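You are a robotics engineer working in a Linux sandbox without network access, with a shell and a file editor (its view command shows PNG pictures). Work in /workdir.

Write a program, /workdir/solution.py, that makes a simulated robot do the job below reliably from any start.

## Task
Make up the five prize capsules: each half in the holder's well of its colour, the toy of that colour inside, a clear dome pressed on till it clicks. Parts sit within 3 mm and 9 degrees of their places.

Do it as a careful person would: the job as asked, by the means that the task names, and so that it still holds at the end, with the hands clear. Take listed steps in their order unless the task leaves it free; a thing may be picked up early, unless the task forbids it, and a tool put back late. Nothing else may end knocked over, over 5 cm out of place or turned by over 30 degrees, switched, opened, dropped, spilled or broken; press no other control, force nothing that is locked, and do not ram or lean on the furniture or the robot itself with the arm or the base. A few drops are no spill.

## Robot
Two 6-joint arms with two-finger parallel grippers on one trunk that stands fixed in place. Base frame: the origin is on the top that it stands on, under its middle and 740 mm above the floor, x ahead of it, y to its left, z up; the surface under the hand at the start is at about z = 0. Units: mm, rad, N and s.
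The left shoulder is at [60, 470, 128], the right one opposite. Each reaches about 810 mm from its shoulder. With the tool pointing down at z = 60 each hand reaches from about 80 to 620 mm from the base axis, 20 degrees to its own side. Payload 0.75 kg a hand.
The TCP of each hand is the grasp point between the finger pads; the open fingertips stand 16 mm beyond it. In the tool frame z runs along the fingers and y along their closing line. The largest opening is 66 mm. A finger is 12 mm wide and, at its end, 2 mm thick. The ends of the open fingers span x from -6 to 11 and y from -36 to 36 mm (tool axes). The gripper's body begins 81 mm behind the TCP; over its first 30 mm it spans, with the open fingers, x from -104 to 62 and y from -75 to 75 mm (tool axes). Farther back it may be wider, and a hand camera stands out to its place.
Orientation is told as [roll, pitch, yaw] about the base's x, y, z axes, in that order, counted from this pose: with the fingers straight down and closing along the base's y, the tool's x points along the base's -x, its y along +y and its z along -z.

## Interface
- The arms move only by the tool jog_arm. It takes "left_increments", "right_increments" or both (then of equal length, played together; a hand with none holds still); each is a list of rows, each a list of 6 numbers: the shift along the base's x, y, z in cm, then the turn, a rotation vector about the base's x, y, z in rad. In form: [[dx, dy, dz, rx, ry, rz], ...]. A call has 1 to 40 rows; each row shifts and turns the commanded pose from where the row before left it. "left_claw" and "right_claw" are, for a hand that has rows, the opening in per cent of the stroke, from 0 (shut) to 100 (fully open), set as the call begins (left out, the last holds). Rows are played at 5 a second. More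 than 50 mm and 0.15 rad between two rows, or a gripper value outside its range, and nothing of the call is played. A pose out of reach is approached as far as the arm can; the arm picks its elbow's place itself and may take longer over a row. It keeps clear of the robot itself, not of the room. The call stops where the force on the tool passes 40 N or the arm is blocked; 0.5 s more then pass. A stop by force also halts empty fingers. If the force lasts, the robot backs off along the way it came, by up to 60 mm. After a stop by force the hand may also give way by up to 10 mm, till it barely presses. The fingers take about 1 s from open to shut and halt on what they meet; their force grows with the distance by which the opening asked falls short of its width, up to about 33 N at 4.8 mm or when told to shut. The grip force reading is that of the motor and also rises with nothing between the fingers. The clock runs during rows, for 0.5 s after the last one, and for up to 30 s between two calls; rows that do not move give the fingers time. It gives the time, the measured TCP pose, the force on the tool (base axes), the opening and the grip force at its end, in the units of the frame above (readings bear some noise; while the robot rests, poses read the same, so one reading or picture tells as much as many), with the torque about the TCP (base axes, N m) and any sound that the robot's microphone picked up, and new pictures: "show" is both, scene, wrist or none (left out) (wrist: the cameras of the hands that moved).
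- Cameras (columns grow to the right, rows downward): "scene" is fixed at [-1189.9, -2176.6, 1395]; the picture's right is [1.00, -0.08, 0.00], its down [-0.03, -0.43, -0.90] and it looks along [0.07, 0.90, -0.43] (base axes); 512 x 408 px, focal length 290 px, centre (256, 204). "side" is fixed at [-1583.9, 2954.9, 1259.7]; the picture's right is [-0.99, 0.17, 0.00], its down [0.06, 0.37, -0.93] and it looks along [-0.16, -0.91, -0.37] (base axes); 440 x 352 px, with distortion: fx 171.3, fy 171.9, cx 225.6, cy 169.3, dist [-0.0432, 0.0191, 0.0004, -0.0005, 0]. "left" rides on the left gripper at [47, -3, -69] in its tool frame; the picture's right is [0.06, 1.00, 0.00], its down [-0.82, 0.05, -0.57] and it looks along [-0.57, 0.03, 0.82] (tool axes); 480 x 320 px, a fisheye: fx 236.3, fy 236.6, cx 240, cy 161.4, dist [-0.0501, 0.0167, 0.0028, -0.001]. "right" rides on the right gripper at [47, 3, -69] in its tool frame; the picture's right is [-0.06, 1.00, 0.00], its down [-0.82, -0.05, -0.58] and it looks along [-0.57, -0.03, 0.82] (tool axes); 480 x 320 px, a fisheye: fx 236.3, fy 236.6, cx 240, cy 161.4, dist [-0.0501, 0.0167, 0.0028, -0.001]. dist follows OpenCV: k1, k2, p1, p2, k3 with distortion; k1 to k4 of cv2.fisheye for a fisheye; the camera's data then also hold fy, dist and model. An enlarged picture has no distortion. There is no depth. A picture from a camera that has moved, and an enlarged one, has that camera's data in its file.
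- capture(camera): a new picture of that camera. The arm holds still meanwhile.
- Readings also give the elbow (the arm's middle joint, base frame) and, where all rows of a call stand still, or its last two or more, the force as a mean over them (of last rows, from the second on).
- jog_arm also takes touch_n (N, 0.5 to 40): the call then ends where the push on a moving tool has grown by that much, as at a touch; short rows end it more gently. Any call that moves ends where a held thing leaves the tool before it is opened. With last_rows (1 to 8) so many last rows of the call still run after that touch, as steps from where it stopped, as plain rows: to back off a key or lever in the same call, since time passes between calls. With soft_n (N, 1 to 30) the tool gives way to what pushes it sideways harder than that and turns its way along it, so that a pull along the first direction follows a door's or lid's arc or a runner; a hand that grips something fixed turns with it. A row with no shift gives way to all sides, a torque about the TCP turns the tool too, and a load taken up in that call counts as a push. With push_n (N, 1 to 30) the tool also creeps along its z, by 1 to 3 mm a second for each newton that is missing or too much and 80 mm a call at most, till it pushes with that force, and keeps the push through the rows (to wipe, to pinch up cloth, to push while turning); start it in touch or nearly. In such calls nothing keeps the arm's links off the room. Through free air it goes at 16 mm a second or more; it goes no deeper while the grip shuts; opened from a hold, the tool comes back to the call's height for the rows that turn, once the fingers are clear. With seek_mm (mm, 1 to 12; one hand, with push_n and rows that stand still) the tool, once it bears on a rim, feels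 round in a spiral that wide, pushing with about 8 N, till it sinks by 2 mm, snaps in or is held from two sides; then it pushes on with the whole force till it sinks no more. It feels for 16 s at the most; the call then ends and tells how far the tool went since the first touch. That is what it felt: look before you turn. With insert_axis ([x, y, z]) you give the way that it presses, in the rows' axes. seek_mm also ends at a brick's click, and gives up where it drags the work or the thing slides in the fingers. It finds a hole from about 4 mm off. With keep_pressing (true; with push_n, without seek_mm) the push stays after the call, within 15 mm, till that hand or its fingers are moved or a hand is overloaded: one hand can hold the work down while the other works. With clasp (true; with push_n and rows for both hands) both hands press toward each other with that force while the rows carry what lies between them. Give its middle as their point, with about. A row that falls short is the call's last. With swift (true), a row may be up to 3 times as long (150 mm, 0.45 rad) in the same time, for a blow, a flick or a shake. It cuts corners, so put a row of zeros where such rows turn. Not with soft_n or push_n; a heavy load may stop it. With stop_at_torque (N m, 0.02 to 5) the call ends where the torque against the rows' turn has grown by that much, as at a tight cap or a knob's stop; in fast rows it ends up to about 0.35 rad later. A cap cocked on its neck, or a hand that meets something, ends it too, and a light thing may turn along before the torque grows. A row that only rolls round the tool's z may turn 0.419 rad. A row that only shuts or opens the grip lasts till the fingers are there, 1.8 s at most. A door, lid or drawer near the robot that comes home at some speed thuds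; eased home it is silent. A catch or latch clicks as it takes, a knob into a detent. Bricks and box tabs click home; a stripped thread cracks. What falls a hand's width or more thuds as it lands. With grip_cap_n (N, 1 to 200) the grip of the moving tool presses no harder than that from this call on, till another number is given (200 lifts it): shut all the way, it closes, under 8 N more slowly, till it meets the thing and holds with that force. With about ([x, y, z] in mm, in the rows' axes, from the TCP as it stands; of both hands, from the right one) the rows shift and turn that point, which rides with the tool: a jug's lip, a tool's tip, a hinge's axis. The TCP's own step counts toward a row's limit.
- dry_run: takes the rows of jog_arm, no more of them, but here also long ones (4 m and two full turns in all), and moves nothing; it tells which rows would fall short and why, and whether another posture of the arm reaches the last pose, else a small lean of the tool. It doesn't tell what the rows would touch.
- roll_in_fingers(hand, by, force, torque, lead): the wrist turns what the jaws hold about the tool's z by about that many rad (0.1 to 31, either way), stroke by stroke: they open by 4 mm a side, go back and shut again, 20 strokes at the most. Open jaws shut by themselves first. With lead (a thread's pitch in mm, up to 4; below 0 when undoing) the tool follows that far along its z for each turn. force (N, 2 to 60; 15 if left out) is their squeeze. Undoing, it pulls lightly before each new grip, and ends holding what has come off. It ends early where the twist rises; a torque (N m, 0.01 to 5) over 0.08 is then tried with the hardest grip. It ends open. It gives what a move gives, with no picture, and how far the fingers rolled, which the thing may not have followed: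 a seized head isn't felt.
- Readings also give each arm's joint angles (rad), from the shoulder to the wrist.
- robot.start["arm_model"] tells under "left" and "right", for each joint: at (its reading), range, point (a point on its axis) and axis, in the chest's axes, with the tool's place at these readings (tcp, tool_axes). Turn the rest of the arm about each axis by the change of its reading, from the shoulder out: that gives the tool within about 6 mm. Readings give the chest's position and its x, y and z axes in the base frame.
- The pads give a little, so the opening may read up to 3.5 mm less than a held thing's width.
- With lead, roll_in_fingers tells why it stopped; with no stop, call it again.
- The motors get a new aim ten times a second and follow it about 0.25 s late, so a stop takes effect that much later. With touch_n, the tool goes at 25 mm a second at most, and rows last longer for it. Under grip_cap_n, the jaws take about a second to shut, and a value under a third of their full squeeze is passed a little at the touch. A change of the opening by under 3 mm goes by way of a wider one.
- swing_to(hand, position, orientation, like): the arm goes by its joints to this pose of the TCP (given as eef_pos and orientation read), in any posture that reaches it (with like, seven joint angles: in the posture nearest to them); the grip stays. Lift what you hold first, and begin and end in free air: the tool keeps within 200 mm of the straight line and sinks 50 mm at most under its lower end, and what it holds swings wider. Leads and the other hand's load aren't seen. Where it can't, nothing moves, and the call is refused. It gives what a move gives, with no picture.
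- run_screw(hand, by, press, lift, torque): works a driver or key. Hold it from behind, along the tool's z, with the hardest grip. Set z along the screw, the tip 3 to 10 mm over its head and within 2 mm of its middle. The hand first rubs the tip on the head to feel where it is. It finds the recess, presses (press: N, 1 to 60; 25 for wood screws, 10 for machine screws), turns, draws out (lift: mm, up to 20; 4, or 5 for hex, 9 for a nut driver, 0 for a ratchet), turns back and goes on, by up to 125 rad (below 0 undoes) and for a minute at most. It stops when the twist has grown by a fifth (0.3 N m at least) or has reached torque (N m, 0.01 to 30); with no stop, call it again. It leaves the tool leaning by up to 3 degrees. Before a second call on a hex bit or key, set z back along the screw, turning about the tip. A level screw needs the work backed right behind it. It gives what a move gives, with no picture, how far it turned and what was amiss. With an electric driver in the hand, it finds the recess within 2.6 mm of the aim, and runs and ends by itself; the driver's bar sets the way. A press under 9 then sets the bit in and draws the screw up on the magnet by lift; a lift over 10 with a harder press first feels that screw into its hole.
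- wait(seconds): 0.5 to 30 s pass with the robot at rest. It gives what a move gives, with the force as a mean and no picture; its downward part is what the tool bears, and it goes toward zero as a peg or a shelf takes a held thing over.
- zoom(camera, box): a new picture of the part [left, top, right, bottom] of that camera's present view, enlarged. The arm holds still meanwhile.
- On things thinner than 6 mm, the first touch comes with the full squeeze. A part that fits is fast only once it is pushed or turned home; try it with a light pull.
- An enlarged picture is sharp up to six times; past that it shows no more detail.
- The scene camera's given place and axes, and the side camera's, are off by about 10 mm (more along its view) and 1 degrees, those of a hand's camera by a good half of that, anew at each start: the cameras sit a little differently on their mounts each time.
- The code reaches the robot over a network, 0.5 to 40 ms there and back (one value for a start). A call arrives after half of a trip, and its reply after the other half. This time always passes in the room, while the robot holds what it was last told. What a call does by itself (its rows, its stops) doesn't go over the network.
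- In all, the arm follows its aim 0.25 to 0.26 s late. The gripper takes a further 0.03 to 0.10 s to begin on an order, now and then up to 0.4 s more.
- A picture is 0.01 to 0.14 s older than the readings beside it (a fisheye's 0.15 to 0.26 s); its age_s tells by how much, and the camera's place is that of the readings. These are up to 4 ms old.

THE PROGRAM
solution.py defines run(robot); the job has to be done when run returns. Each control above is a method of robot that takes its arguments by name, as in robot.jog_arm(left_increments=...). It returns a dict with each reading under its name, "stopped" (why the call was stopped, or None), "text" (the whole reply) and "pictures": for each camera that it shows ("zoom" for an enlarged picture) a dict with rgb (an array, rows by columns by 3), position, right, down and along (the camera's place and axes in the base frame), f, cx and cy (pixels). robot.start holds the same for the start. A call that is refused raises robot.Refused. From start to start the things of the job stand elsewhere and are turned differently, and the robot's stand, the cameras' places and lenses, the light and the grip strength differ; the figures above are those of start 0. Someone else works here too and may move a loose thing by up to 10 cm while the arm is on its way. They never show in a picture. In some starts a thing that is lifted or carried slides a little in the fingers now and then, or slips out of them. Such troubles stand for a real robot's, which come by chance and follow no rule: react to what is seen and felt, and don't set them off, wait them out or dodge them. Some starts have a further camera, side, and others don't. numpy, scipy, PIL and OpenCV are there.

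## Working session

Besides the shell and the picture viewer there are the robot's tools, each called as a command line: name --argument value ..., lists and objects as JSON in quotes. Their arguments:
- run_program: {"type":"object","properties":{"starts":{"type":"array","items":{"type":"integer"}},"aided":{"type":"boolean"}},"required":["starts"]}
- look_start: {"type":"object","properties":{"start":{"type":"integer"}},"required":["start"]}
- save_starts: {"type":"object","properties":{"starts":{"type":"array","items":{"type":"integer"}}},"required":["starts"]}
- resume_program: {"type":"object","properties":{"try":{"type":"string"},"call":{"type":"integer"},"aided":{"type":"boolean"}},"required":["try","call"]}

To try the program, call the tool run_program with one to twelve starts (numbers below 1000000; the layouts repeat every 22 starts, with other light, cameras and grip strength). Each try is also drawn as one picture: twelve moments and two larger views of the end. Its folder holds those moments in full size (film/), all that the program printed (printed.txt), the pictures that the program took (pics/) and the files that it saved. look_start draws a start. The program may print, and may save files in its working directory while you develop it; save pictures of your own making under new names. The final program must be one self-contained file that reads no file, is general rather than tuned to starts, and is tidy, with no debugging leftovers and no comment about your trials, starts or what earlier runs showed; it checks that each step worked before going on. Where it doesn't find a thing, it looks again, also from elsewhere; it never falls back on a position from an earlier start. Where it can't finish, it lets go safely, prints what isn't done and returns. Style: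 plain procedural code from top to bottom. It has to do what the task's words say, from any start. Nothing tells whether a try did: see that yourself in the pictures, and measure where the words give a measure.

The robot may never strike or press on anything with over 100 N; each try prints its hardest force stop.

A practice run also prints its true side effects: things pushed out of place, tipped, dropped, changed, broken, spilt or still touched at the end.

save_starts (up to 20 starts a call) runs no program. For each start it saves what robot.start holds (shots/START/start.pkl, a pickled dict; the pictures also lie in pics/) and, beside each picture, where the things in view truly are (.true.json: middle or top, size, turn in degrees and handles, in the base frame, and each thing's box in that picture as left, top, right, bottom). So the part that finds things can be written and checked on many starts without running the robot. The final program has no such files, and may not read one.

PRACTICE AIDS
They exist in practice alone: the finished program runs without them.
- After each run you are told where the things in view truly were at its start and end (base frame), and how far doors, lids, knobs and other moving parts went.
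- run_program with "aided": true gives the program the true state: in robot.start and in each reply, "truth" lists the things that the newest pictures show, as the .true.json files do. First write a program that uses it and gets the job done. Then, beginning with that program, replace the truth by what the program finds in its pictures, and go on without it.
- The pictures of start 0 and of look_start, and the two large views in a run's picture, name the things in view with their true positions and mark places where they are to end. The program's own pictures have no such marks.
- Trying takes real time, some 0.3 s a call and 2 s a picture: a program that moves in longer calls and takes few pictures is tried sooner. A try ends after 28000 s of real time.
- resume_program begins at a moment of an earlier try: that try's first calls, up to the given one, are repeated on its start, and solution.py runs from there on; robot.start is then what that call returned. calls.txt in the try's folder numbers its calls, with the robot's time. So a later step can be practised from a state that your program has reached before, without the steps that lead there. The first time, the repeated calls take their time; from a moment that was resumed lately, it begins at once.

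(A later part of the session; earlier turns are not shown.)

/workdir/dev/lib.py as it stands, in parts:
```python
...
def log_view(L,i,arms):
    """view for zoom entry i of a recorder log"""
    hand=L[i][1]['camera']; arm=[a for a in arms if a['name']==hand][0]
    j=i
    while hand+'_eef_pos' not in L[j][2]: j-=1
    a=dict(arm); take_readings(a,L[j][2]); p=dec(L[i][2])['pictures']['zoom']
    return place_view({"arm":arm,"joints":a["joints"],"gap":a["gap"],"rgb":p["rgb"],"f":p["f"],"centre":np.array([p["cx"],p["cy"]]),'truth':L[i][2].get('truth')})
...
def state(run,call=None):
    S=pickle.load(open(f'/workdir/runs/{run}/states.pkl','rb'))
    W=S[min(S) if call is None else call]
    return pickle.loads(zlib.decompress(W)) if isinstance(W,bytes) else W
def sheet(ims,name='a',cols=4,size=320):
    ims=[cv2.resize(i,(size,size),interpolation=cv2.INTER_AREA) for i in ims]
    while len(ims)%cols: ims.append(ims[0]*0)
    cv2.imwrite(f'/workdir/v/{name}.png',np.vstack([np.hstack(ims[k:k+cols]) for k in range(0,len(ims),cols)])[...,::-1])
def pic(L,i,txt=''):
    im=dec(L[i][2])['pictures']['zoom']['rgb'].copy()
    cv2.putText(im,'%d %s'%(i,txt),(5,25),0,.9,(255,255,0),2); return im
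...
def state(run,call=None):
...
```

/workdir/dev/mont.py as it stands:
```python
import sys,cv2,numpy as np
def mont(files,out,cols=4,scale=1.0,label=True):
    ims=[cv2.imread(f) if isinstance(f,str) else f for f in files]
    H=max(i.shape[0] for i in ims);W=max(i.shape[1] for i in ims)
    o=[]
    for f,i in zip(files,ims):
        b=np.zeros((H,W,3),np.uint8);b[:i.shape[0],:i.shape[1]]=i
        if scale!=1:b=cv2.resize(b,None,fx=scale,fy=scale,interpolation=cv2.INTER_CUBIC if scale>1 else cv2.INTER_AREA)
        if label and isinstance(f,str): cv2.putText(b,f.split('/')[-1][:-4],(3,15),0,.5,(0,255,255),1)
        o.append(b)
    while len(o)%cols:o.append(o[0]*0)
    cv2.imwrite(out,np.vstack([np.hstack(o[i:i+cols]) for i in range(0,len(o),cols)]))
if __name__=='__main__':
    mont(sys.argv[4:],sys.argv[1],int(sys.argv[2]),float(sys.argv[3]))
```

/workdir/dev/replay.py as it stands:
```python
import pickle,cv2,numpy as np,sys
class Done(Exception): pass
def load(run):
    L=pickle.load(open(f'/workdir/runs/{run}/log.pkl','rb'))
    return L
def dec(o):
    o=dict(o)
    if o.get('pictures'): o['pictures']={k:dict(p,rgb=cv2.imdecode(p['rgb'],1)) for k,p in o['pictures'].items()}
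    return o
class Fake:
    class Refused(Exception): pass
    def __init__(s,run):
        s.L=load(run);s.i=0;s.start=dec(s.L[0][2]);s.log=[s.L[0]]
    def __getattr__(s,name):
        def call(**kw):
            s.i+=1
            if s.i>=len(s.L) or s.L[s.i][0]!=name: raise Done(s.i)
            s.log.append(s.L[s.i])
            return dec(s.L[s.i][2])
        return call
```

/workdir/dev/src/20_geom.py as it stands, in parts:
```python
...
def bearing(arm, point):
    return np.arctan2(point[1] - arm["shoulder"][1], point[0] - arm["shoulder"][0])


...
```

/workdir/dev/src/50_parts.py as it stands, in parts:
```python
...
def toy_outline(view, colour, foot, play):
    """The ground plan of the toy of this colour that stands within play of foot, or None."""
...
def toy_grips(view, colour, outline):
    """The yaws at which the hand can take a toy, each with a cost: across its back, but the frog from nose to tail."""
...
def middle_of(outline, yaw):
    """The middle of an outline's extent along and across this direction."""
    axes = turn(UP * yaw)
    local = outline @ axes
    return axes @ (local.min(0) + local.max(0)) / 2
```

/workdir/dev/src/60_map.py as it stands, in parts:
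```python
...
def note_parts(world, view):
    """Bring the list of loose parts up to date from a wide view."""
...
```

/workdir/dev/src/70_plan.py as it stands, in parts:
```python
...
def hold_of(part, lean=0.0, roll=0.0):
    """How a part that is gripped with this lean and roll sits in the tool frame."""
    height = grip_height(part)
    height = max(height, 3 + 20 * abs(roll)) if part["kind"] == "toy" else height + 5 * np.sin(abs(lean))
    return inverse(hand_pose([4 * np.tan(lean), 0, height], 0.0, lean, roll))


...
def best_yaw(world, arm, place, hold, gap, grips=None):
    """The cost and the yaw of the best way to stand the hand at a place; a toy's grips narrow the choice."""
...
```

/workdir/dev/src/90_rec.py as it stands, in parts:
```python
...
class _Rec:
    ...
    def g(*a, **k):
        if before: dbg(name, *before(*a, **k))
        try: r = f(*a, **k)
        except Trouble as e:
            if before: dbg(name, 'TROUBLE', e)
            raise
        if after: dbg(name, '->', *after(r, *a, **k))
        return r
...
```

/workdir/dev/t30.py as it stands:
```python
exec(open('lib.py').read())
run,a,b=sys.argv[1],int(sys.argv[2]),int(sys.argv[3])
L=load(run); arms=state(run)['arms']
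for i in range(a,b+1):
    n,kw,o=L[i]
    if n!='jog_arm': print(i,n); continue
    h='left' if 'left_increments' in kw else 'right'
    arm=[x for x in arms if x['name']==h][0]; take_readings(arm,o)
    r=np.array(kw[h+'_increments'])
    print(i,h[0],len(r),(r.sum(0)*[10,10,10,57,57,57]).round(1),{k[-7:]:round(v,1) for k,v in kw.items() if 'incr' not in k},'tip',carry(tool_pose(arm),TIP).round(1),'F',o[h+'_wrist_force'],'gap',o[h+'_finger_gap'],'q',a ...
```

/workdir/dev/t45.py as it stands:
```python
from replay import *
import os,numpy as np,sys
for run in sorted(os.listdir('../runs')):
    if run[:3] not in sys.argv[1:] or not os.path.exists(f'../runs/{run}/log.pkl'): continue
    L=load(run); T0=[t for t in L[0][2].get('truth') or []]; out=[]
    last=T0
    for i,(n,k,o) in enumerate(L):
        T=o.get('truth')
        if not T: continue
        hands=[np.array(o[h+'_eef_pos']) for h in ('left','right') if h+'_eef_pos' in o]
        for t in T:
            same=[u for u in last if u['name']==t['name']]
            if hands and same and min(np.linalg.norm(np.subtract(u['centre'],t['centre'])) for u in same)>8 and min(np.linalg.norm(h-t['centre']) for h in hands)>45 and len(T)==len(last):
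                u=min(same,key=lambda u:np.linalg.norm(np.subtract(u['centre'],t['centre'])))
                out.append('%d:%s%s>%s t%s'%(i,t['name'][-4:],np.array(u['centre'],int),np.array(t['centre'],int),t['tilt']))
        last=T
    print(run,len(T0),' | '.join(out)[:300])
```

run_program --starts '[14,15,21,29,23,24,25,26,27,28,30,34]' --aided true

```text
start 14: the program ran to its end; ended at 873 s after 647 calls; force stops 0; side effects: none; picture: runs/019_start14/film.png
truly, at the start (base frame, mm): capsule holder middle [278.0, 74.0, 14.0], turned -93.0 degrees; capsule half middle [475.0, -48.0, 16.0], turned -57.0 degrees; toy car middle [375.0, 69.0, 9.0], turned 7.0 degrees; capsule half middle [375.0, -333.0, 16.0], turned 1.0 degrees; toy duck middle [506.0, 70.0, 11.0], turned -14.0 degrees; capsule half middle [139.0, 355.0, 16.0], turned 49.0 degrees; toy frog middle [391.0, -99.0, 9.0], turned -88.0 degrees; capsule half middle [103.0, 183.0, 16.0], turned 81.0 degrees; toy die middle [380.0, -45.0, 10.0], turned 47.0 degrees; capsule half middle [344.0, 381.0, 16.0], turned 107.0 degrees; toy pig middle [166.0, 111.0, 10.0], turned -165.0 degrees; capsule dome middle [505.0, -207.0, 13.0], turned -16.0 degrees; capsule dome middle [175.0, -105.0, 13.0], turned 10.0 degrees; capsule dome middle [429.0, 422.0, 13.0], turned -177.0 degrees; capsule dome middle [394.0, 300.0, 13.0], turned 69.0 degrees; leaflet middle [669.0, 70.0, 133.0], turned -90.0 degrees
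truly, at the end (base frame, mm): capsule holder middle [278.0, 74.0, 14.0], turned -93.0 degrees; capsule half middle [284.0, 207.0, 28.0], turned 12.0 degrees; toy car middle [286.0, 207.0, 25.0], turned -49.0 degrees; capsule half middle [280.0, 141.0, 28.0], turned 85.0 degrees; toy duck middle [279.0, 140.0, 27.0], turned -123.0 degrees; capsule half middle [277.0, 74.0, 28.0], turned 44.0 degrees; toy frog middle [274.0, 73.0, 25.0], turned 31.0 degrees; capsule half middle [275.0, 9.0, 28.0], turned 97.0 degrees; toy die middle [273.0, 9.0, 26.0], turned -27.0 degrees; capsule half middle [270.0, -58.0, 28.0], turned 57.0 degrees; toy pig middle [271.0, -59.0, 26.0], turned -73.0 degrees; capsule dome middle [270.0, -58.0, 51.0], turned 16.0 degrees; capsule dome middle [277.0, 74.0, 51.0], turned -6.0 degrees; capsule dome middle [275.0, 9.0, 51.0], turned 128.0 degrees; capsule dome middle [284.0, 207.0, 51.0], turned 141.0 degrees; capsule dome middle [280.0, 141.0, 51.0], turned -28.0 degrees

start 15: the program ran to its end; ended at 834 s after 605 calls; force stops 0; side effects: none; picture: runs/019_start15/film.png
truly, at the start (base frame, mm): capsule holder middle [275.0, 34.0, 14.0], turned -81.0 degrees; capsule half middle [162.0, -288.0, 16.0], turned -86.0 degrees; toy car middle [439.0, 160.0, 9.0], turned -127.0 degrees; capsule half middle [306.0, -236.0, 16.0], turned -5.0 degrees; toy duck middle [155.0, -59.0, 11.0], turned 32.0 degrees; capsule half middle [312.0, 508.0, 16.0], turned -134.0 degrees; toy frog middle [415.0, -223.0, 9.0], turned -31.0 degrees; capsule half middle [392.0, -29.0, 16.0], turned 168.0 degrees; toy die middle [141.0, 63.0, 10.0], turned -68.0 degrees; capsule half middle [530.0, 384.0, 16.0],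 turned 149.0 degrees; capsule dome middle [472.0, -45.0, 13.0], turned -127.0 degrees; capsule dome middle [357.0, -338.0, 13.0], turned -98.0 degrees; capsule dome middle [437.0, -145.0, 13.0], turned -154.0 degrees; capsule dome middle [379.0, 361.0, 13.0], turned -46.0 degrees; capsule dome middle [442.0, 74.0, 13.0], turned 114.0 degrees; leaflet middle [636.0, 26.0, 133.0], turned -90.0 degrees
truly, at the end (base frame, mm): capsule holder middle [275.0, 34.0, 14.0], turned -81.0 degrees; toy car middle [255.0, 164.0, 25.0], turned -59.0 degrees; capsule half middle [265.0, 100.0, 28.0], turned 23.0 degrees; toy duck middle [266.0, 99.0, 27.0], turned -64.0 degrees; capsule half middle [274.0, 34.0, 28.0], turned 154.0 degrees; toy frog middle [275.0, 36.0, 25.0], turned -22.0 degrees; capsule half middle [285.0, -31.0, 28.0], turned -175.0 degrees; toy die middle [284.0, -32.0, 26.0], turned -111.0 degrees; capsule half middle [295.0, -96.0, 28.0], turned 95.0 degrees; toy pig middle [293.0, -99.0, 26.0], turned 58.0 degrees; capsule dome middle [274.0, 34.0, 51.0], turned -95.0 degrees; capsule dome middle [295.0, -96.0, 51.0], turned -64.0 degrees; capsule dome middle [285.0, -31.0, 51.0], turned -144.0 degrees; capsule dome middle [255.0, 164.0, 51.0], turned -87.0 degrees; capsule dome middle [265.0, 100.0, 51.0], turned 76.0 degrees

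start 21: the program ran to its end; ended at 832 s after 620 calls; force stops 0; side effects: none; picture: runs/019_start21/film.png
truly, at the start (base frame, mm): capsule holder middle [297.0, -22.0, 14.0], turned -93.0 degrees; capsule half middle [307.0, -245.0, 16.0], turned -84.0 degrees; toy car middle [483.0, -60.0, 9.0], turned -180.0 degrees; capsule half middle [426.0, -137.0, 16.0], turned 40.0 degrees; toy duck middle [205.0, -29.0, 11.0], turned 20.0 degrees; capsule half middle [416.0, 50.0, 16.0], turned 131.0 degrees; toy frog middle [191.0, -133.0, 9.0], turned -92.0 degrees; capsule half middle [434.0, 412.0, 16.0], turned -165.0 degrees; toy die middle [575.0, -23.0, 10.0], turned 106.0 degrees; capsule half middle [290.0, 300.0, 16.0], turned -133.0 degrees; toy pig middle [557.0, -122.0, 10.0], turned -25.0 degrees; capsule dome middle [238.0, -241.0, 13.0], turned -174.0 degrees; capsule dome middle [439.0, -378.0, 13.0], turned -141.0 degrees; capsule dome middle [334.0, -346.0, 13.0], turned -127.0 degrees; capsule dome middle [490.0, 206.0, 13.0], turned 179.0 degrees; capsule dome middle [485.0, 289.0, 13.0], turned 19.0 degrees
truly, at the end (base frame, mm): capsule holder middle [297.0, -22.0, 14.0], turned -93.0 degrees; capsule half middle [304.0, 110.0, 28.0], turned -17.0 degrees; toy car middle [304.0, 110.0, 25.0], turned -55.0 degrees; capsule half middle [299.0, 44.0, 28.0], turned 61.0 degrees; toy duck middle [299.0, 45.0, 27.0], turned 123.0 degrees; capsule half middle [296.0, -23.0, 28.0], turned 117.0 degrees; toy frog middle [295.0, -23.0, 25.0], turned 152.0 degrees; capsule half middle [293.0, -88.0, 28.0], turned 137.0 degrees; toy die middle [294.0, -87.0, 26.0], turned 149.0 degrees; capsule half middle [290.0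, -154.0, 28.0], turned 155.0 degrees; toy pig middle [292.0, -154.0, 26.0], turned 52.0 degrees; capsule dome middle [296.0, -23.0, 51.0], turned -165.0 degrees; capsule dome middle [290.0, -154.0, 51.0], turned -100.0 degrees; capsule dome middle [293.0, -88.0, 51.0], turned -92.0 degrees; capsule dome middle [299.0, 44.0, 51.0], turned 151.0 degrees; capsule dome middle [304.0, 110.0, 51.0], turned -14.0 degrees

start 29: the program ran to its end; ended at 857 s after 617 calls; force stops 0; side effects: none; picture: runs/019_start29/film.png
truly, at the start (base frame, mm): capsule holder middle [363.0, -47.0, 14.0], turned 1.0 degrees; capsule half middle [114.0, -157.0, 16.0], turned -60.0 degrees; toy car middle [282.0, 351.0, 9.0], turned 157.0 degrees; capsule half middle [270.0, -257.0, 16.0], turned 100.0 degrees; toy duck middle [379.0, 157.0, 11.0], turned -32.0 degrees; capsule half middle [401.0, 433.0, 16.0], turned 52.0 degrees; toy frog middle [426.0, -349.0, 9.0], turned -118.0 degrees; capsule half middle [485.0, 99.0, 16.0], turned 136.0 degrees; toy die middle [312.0, 74.0, 10.0], turned 65.0 degrees; capsule half middle [86.0, 186.0, 16.0], turned -116.0 degrees; toy pig middle [394.0, -187.0, 10.0], turned 91.0 degrees; capsule dome middle [238.0, 73.0, 13.0], turned -123.0 degrees; capsule dome middle [135.0, -39.0, 13.0], turned 21.0 degrees; capsule dome middle [101.0, -293.0, 13.0], turned -102.0 degrees; capsule dome middle [273.0, 228.0, 13.0], turned -100.0 degrees; capsule dome middle [376.0, 96.0, 13.0], turned -96.0 degrees
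truly, at the end (base frame, mm): capsule holder middle [363.0, -47.0, 14.0], turned 1.0 degrees; capsule half middle [232.0, -50.0, 28.0], turned -92.0 degrees; toy car middle [232.0, -50.0, 25.0], turned 106.0 degrees; capsule half middle [297.0, -49.0, 28.0], turned 91.0 degrees; toy duck middle [294.0, -47.0, 27.0], turned -84.0 degrees; capsule half middle [362.0, -47.0, 28.0], turned 22.0 degrees; toy frog middle [363.0, -46.0, 25.0], turned -38.0 degrees; capsule half middle [429.0, -46.0, 28.0], turned 52.0 degrees; toy die middle [430.0, -45.0, 26.0], turned -41.0 degrees; capsule half middle [495.0, -45.0, 28.0], turned -157.0 degrees; toy pig middle [495.0, -48.0, 26.0], turned 29.0 degrees; capsule dome middle [362.0, -47.0, 51.0], turned -176.0 degrees; capsule dome middle [297.0, -49.0, 51.0], turned -42.0 degrees; capsule dome middle [232.0, -50.0, 51.0], turned -134.0 degrees; capsule dome middle [495.0, -45.0, 51.0], turned 151.0 degrees; capsule dome middle [429.0, -46.0, 51.0], turned -137.0 degrees

start 23: the program ran to its end; ended at 718 s after 554 calls; force stops 0; side effects: none; picture: runs/019_start23/film.png
truly, at the start (base frame, mm): capsule holder middle [310.0, 5.0, 14.0], turned 86.0 degrees; capsule half middle [331.0, -270.0, 16.0], turned -158.0 degrees; toy car middle [200.0, -5.0, 9.0], turned -23.0 degrees; capsule half middle [593.0, -338.0, 16.0], turned 101.0 degrees; toy duck middle [88.0, -261.0, 11.0], turned -98.0 degrees; capsule half middle [438.0, 181.0, 16.0], turned -176.0 degrees; toy frog middle [477.0, -154.0, 9.0], turned 36.0 degrees; capsule half middle [513.0, 108.0, 16.0], turned -111.0 degrees; toy die middle [428.0, 267.0, 10.0], turned -117.0 degrees; capsule half middle [331.0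, 301.0, 16.0], turned 77.0 degrees; toy pig middle [403.0, -376.0, 10.0], turned 174.0 degrees; capsule dome middle [421.0, 79.0, 13.0], turned -67.0 degrees; capsule dome middle [139.0, -111.0, 13.0], turned -175.0 degrees; capsule dome middle [489.0, -77.0, 13.0], turned -144.0 degrees; capsule dome middle [396.0, 398.0, 13.0], turned -122.0 degrees; capsule dome middle [497.0, 282.0, 13.0], turned -129.0 degrees
truly, at the end (base frame, mm): capsule holder middle [310.0, 5.0, 14.0], turned 86.0 degrees; capsule half middle [300.0, -127.0, 28.0], turned -139.0 degrees; toy car middle [299.0, -126.0, 25.0], turned -133.0 degrees; capsule half middle [306.0, -60.0, 28.0], turned 133.0 degrees; capsule half middle [310.0, 6.0, 28.0], turned 160.0 degrees; capsule half middle [314.0, 71.0, 28.0], turned -129.0 degrees; toy die middle [313.0, 71.0, 26.0], turned -146.0 degrees; capsule half middle [320.0, 138.0, 28.0], turned 55.0 degrees; toy pig middle [322.0, 138.0, 26.0], turned -53.0 degrees; capsule dome middle [310.0, 6.0, 51.0], turned -81.0 degrees; capsule dome middle [300.0, -127.0, 51.0], turned 162.0 degrees; capsule dome middle [306.0, -60.0, 51.0], turned -128.0 degrees; capsule dome middle [320.0, 138.0, 51.0], turned -162.0 degrees; capsule dome middle [314.0, 71.0, 51.0], turned -162.0 degrees

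start 24: the program ran to its end; ended at 846 s after 637 calls; force stops 0; side effects: none; picture: runs/019_start24/film.png
truly, at the start (base frame, mm): capsule holder middle [315.0, 70.0, 14.0], turned -90.0 degrees; capsule half middle [231.0, -161.0, 16.0], turned 70.0 degrees; toy car middle [402.0, 240.0, 9.0], turned 170.0 degrees; capsule half middle [407.0, -205.0, 16.0], turned 150.0 degrees; toy duck middle [299.0, -179.0, 11.0], turned 118.0 degrees; capsule half middle [169.0, 55.0, 16.0], turned -44.0 degrees; toy frog middle [543.0, 233.0, 9.0], turned -50.0 degrees; capsule half middle [491.0, 410.0, 16.0], turned -108.0 degrees; toy die middle [233.0, 52.0, 10.0], turned -121.0 degrees; capsule half middle [365.0, 355.0, 16.0], turned 42.0 degrees; toy pig middle [549.0, 137.0, 10.0], turned -16.0 degrees; capsule dome middle [541.0, 78.0, 13.0], turned 1.0 degrees; capsule dome middle [550.0, -105.0, 13.0], turned 2.0 degrees; capsule dome middle [422.0, 65.0, 13.0], turned 102.0 degrees; capsule dome middle [212.0, 484.0, 13.0], turned -94.0 degrees; capsule dome middle [467.0, 327.0, 13.0], turned -65.0 degrees
truly, at the end (base frame, mm): capsule holder middle [315.0, 70.0, 14.0], turned -90.0 degrees; capsule half middle [315.0, 202.0, 28.0], turned 116.0 degrees; toy car middle [315.0, 203.0, 25.0], turned 134.0 degrees; capsule half middle [315.0, 136.0, 28.0], turned -164.0 degrees; toy duck middle [316.0, 136.0, 27.0], turned 131.0 degrees; capsule half middle [315.0, 71.0, 28.0], turned -37.0 degrees; toy frog middle [315.0, 71.0, 25.0], turned -146.0 degrees; capsule half middle [315.0, 4.0, 28.0], turned -162.0 degrees; toy die middle [315.0, 5.0, 26.0], turned -119.0 degrees; capsule half middle [316.0, -62.0,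 28.0], turned -4.0 degrees; toy pig middle [317.0, -64.0, 23.0], turned -38.0 degrees; capsule dome middle [315.0, 71.0, 51.0], turned -18.0 degrees; capsule dome middle [316.0, -62.0, 51.0], turned 26.0 degrees; capsule dome middle [315.0, 4.0, 51.0], turned 88.0 degrees; capsule dome middle [315.0, 202.0, 51.0], turned -144.0 degrees; capsule dome middle [315.0, 136.0, 51.0], turned -88.0 degrees

start 25: the program ran to its end; ended at 907 s after 653 calls; force stops 0; side effects: none; picture: runs/019_start25/film.png
truly, at the start (base frame, mm): capsule holder middle [258.0, 71.0, 14.0], turned -89.0 degrees; capsule half middle [291.0, -217.0, 16.0], turned -34.0 degrees; toy car middle [169.0, 262.0, 9.0], turned 65.0 degrees; capsule half middle [176.0, -264.0, 16.0], turned -18.0 degrees; toy duck middle [389.0, -55.0, 11.0], turned 113.0 degrees; capsule half middle [312.0, 467.0, 16.0], turned -99.0 degrees; toy frog middle [128.0, 14.0, 9.0], turned 83.0 degrees; capsule half middle [143.0, 107.0, 16.0], turned 61.0 degrees; toy die middle [410.0, 161.0, 10.0], turned -74.0 degrees; capsule half middle [485.0, 115.0, 16.0], turned 122.0 degrees; toy pig middle [522.0, -84.0, 10.0], turned 170.0 degrees; capsule dome middle [526.0, -248.0, 13.0], turned -82.0 degrees; capsule dome middle [450.0, 27.0, 13.0], turned -137.0 degrees; capsule dome middle [354.0, -296.0, 13.0], turned 93.0 degrees; capsule dome middle [438.0, 308.0, 13.0], turned 27.0 degrees; capsule dome middle [362.0, 241.0, 13.0], turned -10.0 degrees
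truly, at the end (base frame, mm): capsule holder middle [258.0, 71.0, 14.0], turned -89.0 degrees; capsule half middle [256.0, 204.0, 28.0], turned 26.0 degrees; toy car middle [256.0, 204.0, 25.0], turned 125.0 degrees; toy duck middle [258.0, 136.0, 27.0], turned 47.0 degrees; capsule half middle [259.0, 72.0, 28.0], turned -164.0 degrees; capsule half middle [258.0, 5.0, 28.0], turned 69.0 degrees; toy die middle [259.0, 4.0, 26.0], turned -69.0 degrees; capsule half middle [259.0, -60.0, 28.0], turned 98.0 degrees; toy pig middle [260.0, -59.0, 26.0], turned 60.0 degrees; capsule dome middle [258.0, 5.0, 51.0], turned -39.0 degrees; capsule dome middle [259.0, 72.0, 51.0], turned -152.0 degrees; capsule dome middle [259.0, -60.0, 51.0], turned 127.0 degrees; capsule dome middle [256.0, 204.0, 51.0], turned -3.0 degrees; capsule dome middle [258.0, 137.0, 51.0], turned -101.0 degrees

start 26: the program ran to its end; ended at 751 s after 561 calls; force stops 0; side effects: none; picture: runs/019_start26/film.png
truly, at the start (base frame, mm): capsule holder middle [280.0, 33.0, 14.0], turned -89.0 degrees; capsule half middle [147.0, -43.0, 16.0], turned 26.0 degrees; toy car middle [429.0, 246.0, 9.0], turned 51.0 degrees; capsule half middle [384.0, -79.0, 16.0], turned -40.0 degrees; toy duck middle [520.0, -192.0, 11.0], turned -94.0 degrees; toy frog middle [154.0, 308.0, 9.0], turned -24.0 degrees; capsule half middle [484.0, 326.0, 16.0], turned -101.0 degrees; toy die middle [158.0, 57.0, 10.0], turned 17.0 degrees; capsule half middle [400.0, 409.0, 16.0], turned 150.0 degrees; toy pig middle [103.0, 93.0, 10.0], turned 124.0 degrees; capsule dome middle [243.0, -214.0, 13.0], turned 128.0 degrees; capsule dome middle [156.0, -253.0, 13.0],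 turned -39.0 degrees; capsule dome middle [409.0, -245.0, 13.0], turned -85.0 degrees; capsule dome middle [329.0, 279.0, 13.0], turned 155.0 degrees; capsule dome middle [236.0, 364.0, 13.0], turned 120.0 degrees; leaflet middle [642.0, 51.0, 133.0], turned -90.0 degrees
truly, at the end (base frame, mm): capsule holder middle [280.0, 33.0, 14.0], turned -89.0 degrees; toy car middle [278.0, 166.0, 25.0], turned -54.0 degrees; capsule half middle [278.0, 99.0, 28.0], turned -22.0 degrees; toy duck middle [278.0, 99.0, 27.0], turned -61.0 degrees; capsule half middle [280.0, 33.0, 28.0], turned 105.0 degrees; toy frog middle [280.0, 33.0, 25.0], turned -154.0 degrees; capsule half middle [281.0, -33.0, 28.0], turned -150.0 degrees; toy die middle [280.0, -33.0, 26.0], turned -27.0 degrees; capsule half middle [282.0, -100.0, 28.0], turned 91.0 degrees; toy pig middle [279.0, -101.0, 26.0], turned 82.0 degrees; capsule dome middle [280.0, 33.0, 51.0], turned -180.0 degrees; capsule dome middle [282.0, -100.0, 51.0], turned -44.0 degrees; capsule dome middle [281.0, -33.0, 51.0], turned -55.0 degrees; capsule dome middle [278.0, 99.0, 51.0], turned 131.0 degrees; capsule dome middle [277.0, 166.0, 51.0], turned 96.0 degrees

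start 27: the program ran to its end; ended at 839 s after 628 calls; force stops 0; side effects: none; picture: runs/019_start27/film.png
truly, at the start (base frame, mm): capsule holder middle [341.0, -13.0, 14.0], turned 93.0 degrees; capsule half middle [141.0, -199.0, 16.0], turned 131.0 degrees; toy car middle [454.0, -171.0, 9.0], turned -84.0 degrees; capsule half middle [313.0, -291.0, 16.0], turned -46.0 degrees; toy duck middle [520.0, 95.0, 11.0], turned -173.0 degrees; capsule half middle [484.0, 274.0, 16.0], turned -114.0 degrees; toy frog middle [554.0, -12.0, 9.0], turned -105.0 degrees; capsule half middle [448.0, 62.0, 16.0], turned -64.0 degrees; toy die middle [251.0, 233.0, 10.0], turned -14.0 degrees; capsule half middle [279.0, 416.0, 16.0], turned 172.0 degrees; toy pig middle [506.0, -243.0, 10.0], turned -29.0 degrees; capsule dome middle [216.0, 53.0, 13.0], turned -94.0 degrees; capsule dome middle [423.0, -350.0, 13.0], turned -67.0 degrees; capsule dome middle [431.0, -234.0, 13.0], turned 97.0 degrees; capsule dome middle [408.0, 384.0, 13.0], turned -7.0 degrees; capsule dome middle [179.0, 170.0, 13.0], turned 133.0 degrees
truly, at the end (base frame, mm): capsule holder middle [341.0, -13.0, 14.0], turned 93.0 degrees; capsule half middle [348.0, -145.0, 28.0], turned 106.0 degrees; toy car middle [348.0, -145.0, 25.0], turned -132.0 degrees; capsule half middle [344.0, -79.0, 28.0], turned -27.0 degrees; toy duck middle [342.0, -80.0, 27.0], turned 56.0 degrees; capsule half middle [340.0, -14.0, 28.0], turned -149.0 degrees; toy frog middle [340.0, -13.0, 25.0], turned -177.0 degrees; capsule half middle [336.0, 54.0, 28.0], turned -78.0 degrees; toy die middle [336.0, 53.0, 26.0], turned -61.0 degrees; capsule half middle [332.0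, 118.0, 28.0], turned 131.0 degrees; toy pig middle [335.0, 116.0, 26.0], turned 112.0 degrees; capsule dome middle [340.0, -14.0, 51.0], turned -75.0 degrees; capsule dome middle [348.0, -145.0, 51.0], turned -37.0 degrees; capsule dome middle [344.0, -79.0, 51.0], turned 128.0 degrees; capsule dome middle [332.0, 118.0, 51.0], turned -45.0 degrees; capsule dome middle [336.0, 54.0, 51.0], turned 144.0 degrees

start 28: the program ran to its end; ended at 869 s after 640 calls; force stops 0; side effects: none; picture: runs/019_start28/film.png
truly, at the start (base frame, mm): capsule holder middle [255.0, 47.0, 14.0], turned -93.0 degrees; capsule half middle [368.0, -128.0, 16.0], turned -148.0 degrees; toy car middle [488.0, -59.0, 9.0], turned -23.0 degrees; capsule half middle [143.0, 62.0, 16.0], turned -128.0 degrees; toy duck middle [426.0, -61.0, 11.0], turned -111.0 degrees; capsule half middle [302.0, 278.0, 16.0], turned 173.0 degrees; toy frog middle [296.0, -394.0, 9.0], turned 12.0 degrees; capsule half middle [364.0, 40.0, 16.0], turned 12.0 degrees; toy die middle [465.0, 111.0, 10.0], turned 27.0 degrees; capsule half middle [384.0, 327.0, 16.0], turned 53.0 degrees; toy pig middle [397.0, 237.0, 10.0], turned -11.0 degrees; capsule dome middle [439.0, -250.0, 13.0], turned -28.0 degrees; capsule dome middle [249.0, -188.0, 13.0], turned 113.0 degrees; capsule dome middle [486.0, 301.0, 13.0], turned 102.0 degrees; capsule dome middle [503.0, 202.0, 13.0], turned 166.0 degrees; leaflet middle [662.0, 103.0, 133.0], turned -89.0 degrees
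truly, at the end (base frame, mm): capsule holder middle [255.0, 47.0, 14.0], turned -93.0 degrees; capsule half middle [262.0, 179.0, 28.0], turned -131.0 degrees; capsule half middle [257.0, 114.0, 28.0], turned -115.0 degrees; toy duck middle [255.0, 115.0, 27.0], turned -61.0 degrees; capsule half middle [255.0, 48.0, 28.0], turned 147.0 degrees; capsule half middle [251.0, -18.0, 28.0], turned -3.0 degrees; toy die middle [252.0, -17.0, 26.0], turned 20.0 degrees; capsule half middle [248.0, -85.0, 28.0], turned 2.0 degrees; toy pig middle [247.0, -86.0, 26.0], turned 70.0 degrees; capsule dome middle [248.0, -85.0, 51.0], turned 6.0 degrees; capsule dome middle [251.0, -18.0, 51.0], turned 124.0 degrees; capsule dome middle [255.0, 48.0, 51.0], turned -158.0 degrees; capsule dome middle [262.0, 179.0, 51.0], turned 23.0 degrees; capsule dome middle [257.0, 114.0, 51.0], turned 160.0 degrees

start 30: the program ran to its end; ended at 894 s after 670 calls; force stops 0; side effects: none; picture: runs/019_start30/film.png
truly, at the start (base frame, mm): capsule holder middle [264.0, 91.0, 14.0], turned -94.0 degrees; capsule half middle [110.0, -32.0, 16.0], turned -146.0 degrees; toy car middle [331.0, -171.0, 9.0], turned -93.0 degrees; capsule half middle [411.0, -120.0, 16.0], turned -125.0 degrees; capsule half middle [423.0, 246.0, 16.0], turned -83.0 degrees; toy frog middle [517.0, 202.0, 9.0], turned -102.0 degrees; capsule half middle [392.0, 80.0, 16.0], turned -105.0 degrees; toy die middle [367.0, 414.0, 10.0], turned -53.0 degrees; capsule half middle [182.0, 310.0, 16.0], turned -8.0 degrees; toy pig middle [461.0, 0.0, 10.0], turned -106.0 degrees; capsule dome middle [192.0, -285.0, 13.0], turned 31.0 degrees; capsule dome middle [333.0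, -320.0, 13.0], turned -148.0 degrees; capsule dome middle [502.0, -142.0, 13.0], turned 48.0 degrees; capsule dome middle [205.0, 390.0, 13.0], turned 134.0 degrees; capsule dome middle [433.0, 319.0, 13.0], turned -11.0 degrees; leaflet middle [662.0, 120.0, 133.0], turned -88.0 degrees
truly, at the end (base frame, mm): capsule holder middle [264.0, 91.0, 14.0], turned -94.0 degrees; toy car middle [273.0, 223.0, 25.0], turned -49.0 degrees; capsule half middle [268.0, 158.0, 28.0], turned -72.0 degrees; capsule half middle [264.0, 90.0, 28.0], turned -113.0 degrees; toy frog middle [265.0, 90.0, 25.0], turned -165.0 degrees; capsule half middle [259.0, 24.0, 28.0], turned -124.0 degrees; toy die middle [260.0, 25.0, 26.0], turned -67.0 degrees; capsule half middle [255.0, -40.0, 28.0], turned -23.0 degrees; toy pig middle [258.0, -37.0, 26.0], turned -105.0 degrees; capsule dome middle [259.0, 24.0, 51.0], turned 45.0 degrees; capsule dome middle [255.0, -40.0, 51.0], turned -42.0 degrees; capsule dome middle [264.0, 90.0, 51.0], turned 81.0 degrees; capsule dome middle [272.0, 223.0, 51.0], turned 118.0 degrees; capsule dome middle [268.0, 158.0, 51.0], turned -47.0 degrees

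start 34: the program ran to its end; ended at 868 s after 618 calls; force stops 0; side effects: none; picture: runs/019_start34/film.png
truly, at the start (base frame, mm): capsule holder middle [205.0, 73.0, 14.0], turned -95.0 degrees; capsule half middle [291.0, -285.0, 16.0], turned 18.0 degrees; toy car middle [307.0, 298.0, 9.0], turned -39.0 degrees; capsule half middle [53.0, -269.0, 16.0], turned 7.0 degrees; toy duck middle [269.0, -155.0, 11.0], turned -12.0 degrees; toy frog middle [382.0, -269.0, 9.0], turned 14.0 degrees; capsule half middle [340.0, 142.0, 16.0], turned -99.0 degrees; toy die middle [310.0, 218.0, 10.0], turned 179.0 degrees; capsule half middle [407.0, 266.0, 16.0], turned 138.0 degrees; toy pig middle [349.0, -32.0, 10.0], turned -59.0 degrees; capsule dome middle [353.0, -175.0, 13.0], turned 7.0 degrees; capsule dome middle [438.0, 98.0, 13.0], turned 33.0 degrees; capsule dome middle [137.0, 318.0, 13.0], turned 79.0 degrees; capsule dome middle [341.0, 409.0, 13.0], turned 64.0 degrees; leaflet middle [612.0, 51.0, 133.0], turned -90.0 degrees
truly, at the end (base frame, mm): capsule holder middle [205.0, 73.0, 14.0], turned -95.0 degrees; capsule half middle [216.0, 204.0, 28.0], turned 71.0 degrees; toy car middle [216.0, 205.0, 25.0], turned -58.0 degrees; toy duck middle [211.0, 139.0, 27.0], turned -134.0 degrees; toy frog middle [205.0, 73.0, 25.0], turned -20.0 degrees; capsule half middle [201.0, 7.0, 28.0], turned -123.0 degrees; toy die middle [201.0, 8.0, 26.0], turned -164.0 degrees; capsule half middle [193.0, -59.0, 28.0], turned 91.0 degrees; toy pig middle [191.0, -56.0, 26.0], turned -102.0 degrees; capsule dome middle [201.0, 7.0, 51.0], turned 137.0 degrees; capsule dome middle [193.0, -59.0, 51.0], turned 35.0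 degrees; capsule dome middle [205.0, 73.0, 51.0], turned 27.0 degrees; capsule dome middle [210.0, 139.0, 51.0], turned 8.0 degrees; capsule dome middle [216.0, 204.0, 51.0], turned 17.0 degrees
```

```bash
cd /workdir/dev; ls ../runs/019_start14 ../runs/019_start14/film | head -40; cat ../runs/019_*/printed.txt; ./sm ../runs/019_*; grep -h "^\[[0-9]*\] real" ../runs/019_*/dbg.txt | tr '\n' ' '; python3 t45.py 019
```

```text
../runs/019_start14:
calls.txt
dbg.txt
film
film.png
fits.pkl
log.pkl
moves.pkl
pics
printed.txt
solution.py
states.pkl

../runs/019_start14/film:
00_0s.png
01_40s.png
02_69s.png
03_105s.png
04_153s.png
05_216s.png
06_272s.png
07_384s.png
08_532s.png
09_693s.png
10_769s.png
11_873s.png
== 019_start14
 [286]! the held thing left the   toy yellow: [286]T: it slipped out of the fingers [295]review_well>(half)
  dome pink: [608]line_up>False
== 019_start15
== 019_start21
  half pink: [197]SHORT
== 019_start23
== 019_start24
  half yellow: [124]visit_part>False [450]! the held thing left the 
  toy pink: [450]T: it slipped out of the fingers [455]review_well>(half toy)
  dome red: [463]SHORT
== 019_start25
  toy red: [238]SHORT
  toy yellow: [272]visit_part>False [307]! the held thing left the  [307]T: it slipped out of the fingers [320]review_well>(half) [457]line_up>False
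== 019_start26
== 019_start27
  half pink: [172]SHORT
  toy green: [292]close_on>False 36.00 [305]close_on>False 36.00 [318]close_on>False 36.00 [331]close_on>False 36.00 [345]SHORT
== 019_start28
  half yellow: [120]visit_part>False [228]! the held thing left the 
  toy red: [228]T: it slipped out of the fingers [239]review_well>(half)
  toy pink: [399]line_up>False [401]SHORT
== 019_start29
  half red: [66]visit_part>False
  toy green: [303]SHORT
  dome red: [425]SHORT
  dome pink: [567]SHORT [617]SHORT
== 019_start30
  toy pink: [414]SHORT [435]! the held thing left the  [435]T: it slipped out of the fingers [448]review_well>(half) [463]line_up>False
  dome blue: [617]SHORT
== 019_start34
 [301]! the held thing left the   toy yellow: [301]T: it slipped out of the fingers [310]review_well>(half)
  toy blue: [346]SHORT
  toy yellow: [422]line_up>False
  dome green: [532]visit_part>False
[647] real 1109.81 cpu 51.74 [605] real 1068.58 cpu 47.90 [620] real 1048.27 cpu 46.61 [554] real 907.07 cpu 41.73 [637] real 1099.27 cpu 50.50 [653] real 1132.39 cpu 53.37 [561] real 1005.08 cpu 43.60 [628] real 1065.84 cpu 47.98 [640] real 1118.31 cpu 50.20 [617] real 1093.47 cpu 50.87 [670] real 1159.84 cpu 49.70 [618] real 1126.26 cpu 49.64 019_start14 16 
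019_start15 16 
019_start21 16 
019_start23 16 
019_start24 16 120:half[ 407 -205   16]>[ 351 -141   16] t0 | 450: pig[315 -61  56]>[316 -62  23] t92
019_start25 16 268:duck[389 -55  11]>[430 -22  11] t0
019_start26 16 
019_start27 16 
019_start28 16 87:half[143  62  16]>[141 140  16] t0 | 326:half[256  50  40]>[255  48  28] t0 | 326:frog[256  50  37]>[256  50  25] t0
019_start29 16 65:half[ 114 -157   16]>[ 91 -85  16] t0
019_start30 16 
019_start34 15 
```

```bash
cd /workdir/dev && for a in "14 274 287" "24 436 451" "25 293 308" "28 214 229" "30 420 436" "34 288 302"; do set -- $a; echo "== $1"; ./dl 019_start$1 $2 $3 130 | grep -E "plan_grip|close_on|measure_part|settle" | tail -4; python3 t30.py 019_start$1 $(($3-7)) $(($3-1)) | grep -v zoom | sed -e 's/F \[[^]]*\]//' | cut -c1-170; done
```

```text
== 14
[277] plan_grip -> [505.9,70.2,0.] left lean 0.28 roll 0.00 twist 0.38 False 10.43
[281] settle -> [0.3,-0.8,-0.5] spare 38
[283] measure_part -> True [507.4,69.9,0.] ((duck [506.,70.,11.] -14.00 0))
[284] close_on -> True 14.50 P[6.7,0.,26.]tilt15.9
280 l 6 [  3.   -3.2 -22.1   0.3   0.4  -0.4] {'touch_n': 15.0} tip [508.5  68.3  17.9]  gap 35.7 q  [('duck', [506.0, 70.0, 11.0], 0)] 
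281 l 3 [-1.2  0.8 -5.4  0.6  0.8  0.2] {} tip [507.   70.4  12. ]  gap 35.7 q  [('duck', [506.0, 70.0, 11.0], 0)] 
282 l 1 [0. 0. 0. 0. 0. 0.] {} tip [507.   70.4  11.9]  gap 35.7 q  [('duck', [506.0, 70.0, 11.0], 0)] 
284 l 5 [0. 0. 0. 0. 0. 0.] {'ft_claw': 0.0, 'p_cap_n': 15.0} tip [507.8  70.3  10.7]  gap 14.5 q  [('duck', [508.0, 71.0, 11.0], 3)] 
286 l 3 [ 0.9 -1.3 28.5 -0.8 -0.9 -0.3] {} tip [507.   71.7  21. ]  gap 0.0 q  [('duck', [513.0, 72.0, 11.0], 0)] stopped in row 3 (left hand): the held thing left 
== 24
[436] settle -> [0.1,-0.6,-1.4] spare 65
[438] measure_part -> True [128.5,43.,0.] (( pig [126.,44.,10.] -76.00 0))
[439] close_on -> True 14.90 P[4.2,0.,27.2]tilt0.4
[449] settle -> [0.1,0.3,-0.2] spare 89
446 r 3 [ 22.7 -44.4  -4.4   0.7   0.8   0.1] {} tip [318.2 -62.3  71.9]  gap 14.9 q  [('half', [315.0, -61.0, 28.0], 0), (' pig', [315.0, -60.0, 71.0], 1)] 
447 r 2 [ 0.6 -1.6 -3.6  0.4 -0.3  0.1] {} tip [317.3 -63.9  68.9]  gap 14.9 q  [('half', [315.0, -61.0, 28.0], 0), (' pig', [314.0, -61.0, 68.0], 1)] 
448 r 3 [  0.2  -1.4 -17.2  -1.1   0.5   0.1] {} tip [317.9 -64.8  63.6]  gap 14.9 q  [('half', [315.0, -61.0, 28.0], 0), (' pig', [315.0, -62.0, 63.0], 1)] 
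449 r 4 [ 2.   3.4 -4.9  0.1 -0.1 -0.3] {} tip [318.5 -63.6  56.7]  gap 14.9 q  [('half', [315.0, -61.0, 28.0], 0), (' pig', [315.0, -61.0, 56.0], 1)] 
450 r 12 [ -2.   -3.3 -25.2  -0.7   0.3  -0.3] {'touch_n': 7.0} tip [318.2 -65.9  51.2]  gap 0.0 q  [('half', [316.0, -62.0, 28.0], 0), (' pig', [316.0, -62.0, 23.0], 92)
== 25
[297] plan_grip -> [150.1,-60.8,0.] left lean 0.00 roll 0.00 twist -1.71 True 20.86
[302] settle -> [-0.2,-0.1,1.2] spare 46
[304] measure_part -> True [149.6,-61.,0.] ((duck [158.,-61.,11.] 87.00 0))
[305] close_on -> True 18.50 P[-0.,0.,32.5]tilt0.7
301 l 2 [ 0.7 -1.7  0.1 -0.5 -0.2 -0. ] {} tip [149.2 -59.9   8.1]  gap 42.6 q  [('duck', [158.0, -61.0, 11.0], 0)] 
302 l 3 [ 4.  -2.6 14.6 -1.1 -0.2  0.6] {} tip [150.3 -60.6  10.3]  gap 42.6 q  [('duck', [158.0, -61.0, 11.0], 0)] 
303 l 1 [0. 0. 0. 0. 0. 0.] {} tip [150.4 -60.7  10.5]  gap 42.6 q  [('duck', [158.0, -61.0, 11.0], 0)] 
305 l 6 [0. 0. 0. 0. 0. 0.] {'ft_claw': 0.0, 'p_cap_n': 15.0} tip [152.7 -62.7  16.6]  gap 18.5 q  [('duck', [158.0, -65.0, 13.0], 21)] 
307 l 3 [-0.1 -0.2 16.  -0.  -0.   0. ] {} tip [153.1 -61.5  26.4]  gap 0.0 q  [('duck', [163.0, -54.0, 11.0], 0)] stopped in row 3 (left hand): the held thing left 
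== 28
[220] plan_grip -> [492.,-63.1,0.] right lean 0.21 roll 0.00 twist 0.28 False 30.77
[223] settle -> [-0.2,-0.2,-0.6] spare 31
[225] measure_part -> True [492.5,-62.4,0.] (( car [488.,-59.,9.] -23.00 0))
[226] close_on -> True 27.80 P[8.8,0.,26.5]tilt12.7
222 r 3 [ -4.1   3.  -14.6  -0.3   0.1   0.1] {} tip [489.6 -65.2  27.4]  gap 42.6 q  [(' car', [488.0, -59.0, 9.0], 0)] 
223 r 5 [  5.4   5.4 -12.4   0.5  -0.7   0. ] {'touch_n': 15.0} tip [493.  -61.4  11.1]  gap 42.6 q  [(' car', [488.0, -59.0, 9.0], 0)] 
224 r 1 [0. 0. 0. 0. 0. 0.] {} tip [493.  -61.2  11.1]  gap 42.6 q  [(' car', [488.0, -59.0, 9.0], 0)] 
226 r 6 [0. 0. 0. 0. 0. 0.] {'ht_claw': 0.0, 'p_cap_n': 15.0} tip [494.8 -59.3  11.7]  gap 27.8 q  [(' car', [487.0, -59.0, 9.0], 2)] 
228 r 3 [ 1.5  1.6 27.6  0.6 -0.7 -0. ] {} tip [493.  -60.   18.7]  gap 9.0 q  [(' car', [487.0, -59.0, 9.0], 0)] stopped in row 3 (right hand): the held thing left
== 30
[426] plan_grip -> [147.2,58.8,0.] right lean 0.00 roll 0.00 twist 1.94 True 23.32
[430] settle -> [-0.9,-0.1,-2.] spare 49
[432] measure_part -> True [147.4,58.5,0.] (( pig [149.,58.,10.] -82.00 0))
[433] close_on -> True 24.80 P[0.5,0.,27.7]tilt0.5
429 r 5 [  0.7  -2.3 -30.2  -1.2  -0.1  -0.4] {'touch_n': 15.0} tip [146.6  58.9  16.8]  gap 39.8 q  [(' pig', [149.0, 58.0, 10.0], 0)] 
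430 r 3 [ 3.9  2.7 -2.7  0.2 -0.1 -0.2] {} tip [148.4  59.1  12. ]  gap 39.8 q  [(' pig', [149.0, 58.0, 10.0], 0)] 
431 r 1 [0. 0. 0. 0. 0. 0.] {} tip [148.4  59.2  11.9]  gap 39.8 q  [(' pig', [149.0, 58.0, 10.0], 0)] 
433 r 5 [0. 0. 0. 0. 0. 0.] {'ht_claw': 0.0, 'p_cap_n': 15.0} tip [149.3  59.8  11.7]  gap 24.8 q  [(' pig', [149.0, 59.0, 10.0], 0)] 
435 r 3 [ 0.3  1.5 27.2  1.2 -0.2  0. ] {} tip [149.6  58.1  19.8]  gap 4.6 q  [(' pig', [149.0, 60.0, 10.0], 0)] stopped in row 3 (right hand): the held thing left
== 34
[290] plan_grip -> [110.4,56.9,0.] left lean 0.00 roll 0.00 twist -2.08 True 21.04
[296] settle -> [-0.2,-0.6,1.1] spare 167
[298] measure_part -> True [111.7,58.1,0.] ((duck [110.,58.,11.] 71.00 0))
[299] close_on -> True 17.10 P[0.5,0.,33.6]tilt1.0
295 l 4 [  2.3   0.3 -17.   -0.    0.1   0.3] {'touch_n': 15.0} tip [110.4  57.6   9.2]  gap 41.3 q  [('duck', [110.0, 58.0, 11.0], 0)] 
296 l 3 [ 0.6 -5.6 11.4 -1.5 -0.  -0.3] {} tip [110.5  57.5  10.4]  gap 41.3 q  [('duck', [110.0, 58.0, 11.0], 0)] 
297 l 1 [0. 0. 0. 0. 0. 0.] {} tip [110.5  57.4  10.6]  gap 41.3 q  [('duck', [110.0, 58.0, 11.0], 0)] 
299 l 5 [0. 0. 0. 0. 0. 0.] {'ft_claw': 0.0, 'p_cap_n': 15.0} tip [111.   53.5  17.6]  gap 17.1 q  [('duck', [109.0, 52.0, 13.0], 21)] 
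301 l 3 [ 0.1  0.3 16.2  0.1 -0.   0. ] {} tip [110.9  57.7  26.2]  gap 0.0 q  [('duck', [107.0, 63.0, 11.0], 0)] stopped in row 3 (left hand): the held thing left 
```

```bash
cd /workdir/dev && cat > t46.py <<'EOF'
exec(open('lib.py').read())
ims=[]
for r,c,col in ((25,297,'yellow'),(30,426,'pink'),(34,290,'yellow'),(28,220,'red')):
    run='019_start%d'%r; L=load(run); S=pickle.load(open(f'/workdir/runs/{run}/states.pkl','rb')); k=max(x for x in S if x<=c)
    W=state(run,k)
    for i in range(k,c+1):
        if L[i][0]=='zoom' and L[i][1]['box']==[60.,0.,420.,320.]:
            v=log_view(L,i,W['arms']); note_parts(W,v); wide=i
    p=[p for p in W['parts'] if p['kind']=='toy' and p['colour']==col][0]
    print(r,p['place'],[(q['kind'],q['colour'] or round(q['score'],2),q['place'][:2]) for q in W['parts'] if q is not p and np.linalg.norm(q['place']-p['place'])<90])
    v=log_view(L,c,W['arms']); o=toy_outline(v,col,p['place'],12.); g=toy_grips(v,col,o); print('  grips',np.degrees(g[0][0]))
    ims+= [pic(L,wide),pic(L,c)]
    for gg in g:
        a=v['arm']; print('  ',best_yaw(W,a,middle_of(o,0),hold_of(p),36.,[gg]), bearing(a,p['place']))
sheet(ims)
EOF
python3 t46.py
```

```text
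25 [150.67 -62.     0.  ] [('toy', 'green', array([120.22,  11.99])), ('dome', 0.04, array([ 72., -33.])), ('dome', 0.04, array([108., -51.]))]
  grips -88.43319044762546
   (np.float64(34.098140241463064), np.float64(-1.5434503413542622)) -1.4021406822435678
   (np.float64(20.857953339864842), np.float64(-3.1142466681491587)) -1.4021406822435678
30 [147.97  59.1    0.  ] [('dome', 0.04, array([90.,  0.])), ('dome', 0.06, array([111.,  39.]))]
  grips -83.93162249619425
   (np.float64(40.24582600221348), np.float64(1.6767094944902614)) 1.4058908899991134
   (np.float64(23.324253853293435), np.float64(3.3475058212851585)) 1.4058908899991134
34 [109.87  56.65   0.  ] [('dome', 0.05, array([ 39., 108.])), ('dome', 0.04, array([75., 81.]))]
  grips 67.99246683363678
   (np.float64(34.28055013351398), np.float64(-1.954900240789787)) -1.4507171493619984
   (np.float64(21.038170519133654), np.float64(-3.5256965675846836)) -1.4507171493619984
28 [490.42 -63.69   0.  ] [('toy', 'yellow', array([432.1 , -65.06])), ('dome', 0.04, array([468., -99.]))]
  grips -30.54964621861364
   (inf, np.float64(0.7557918869723045)) 0.7568248248447267
   (inf, np.float64(0.7557918869723045)) 0.7568248248447267
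```

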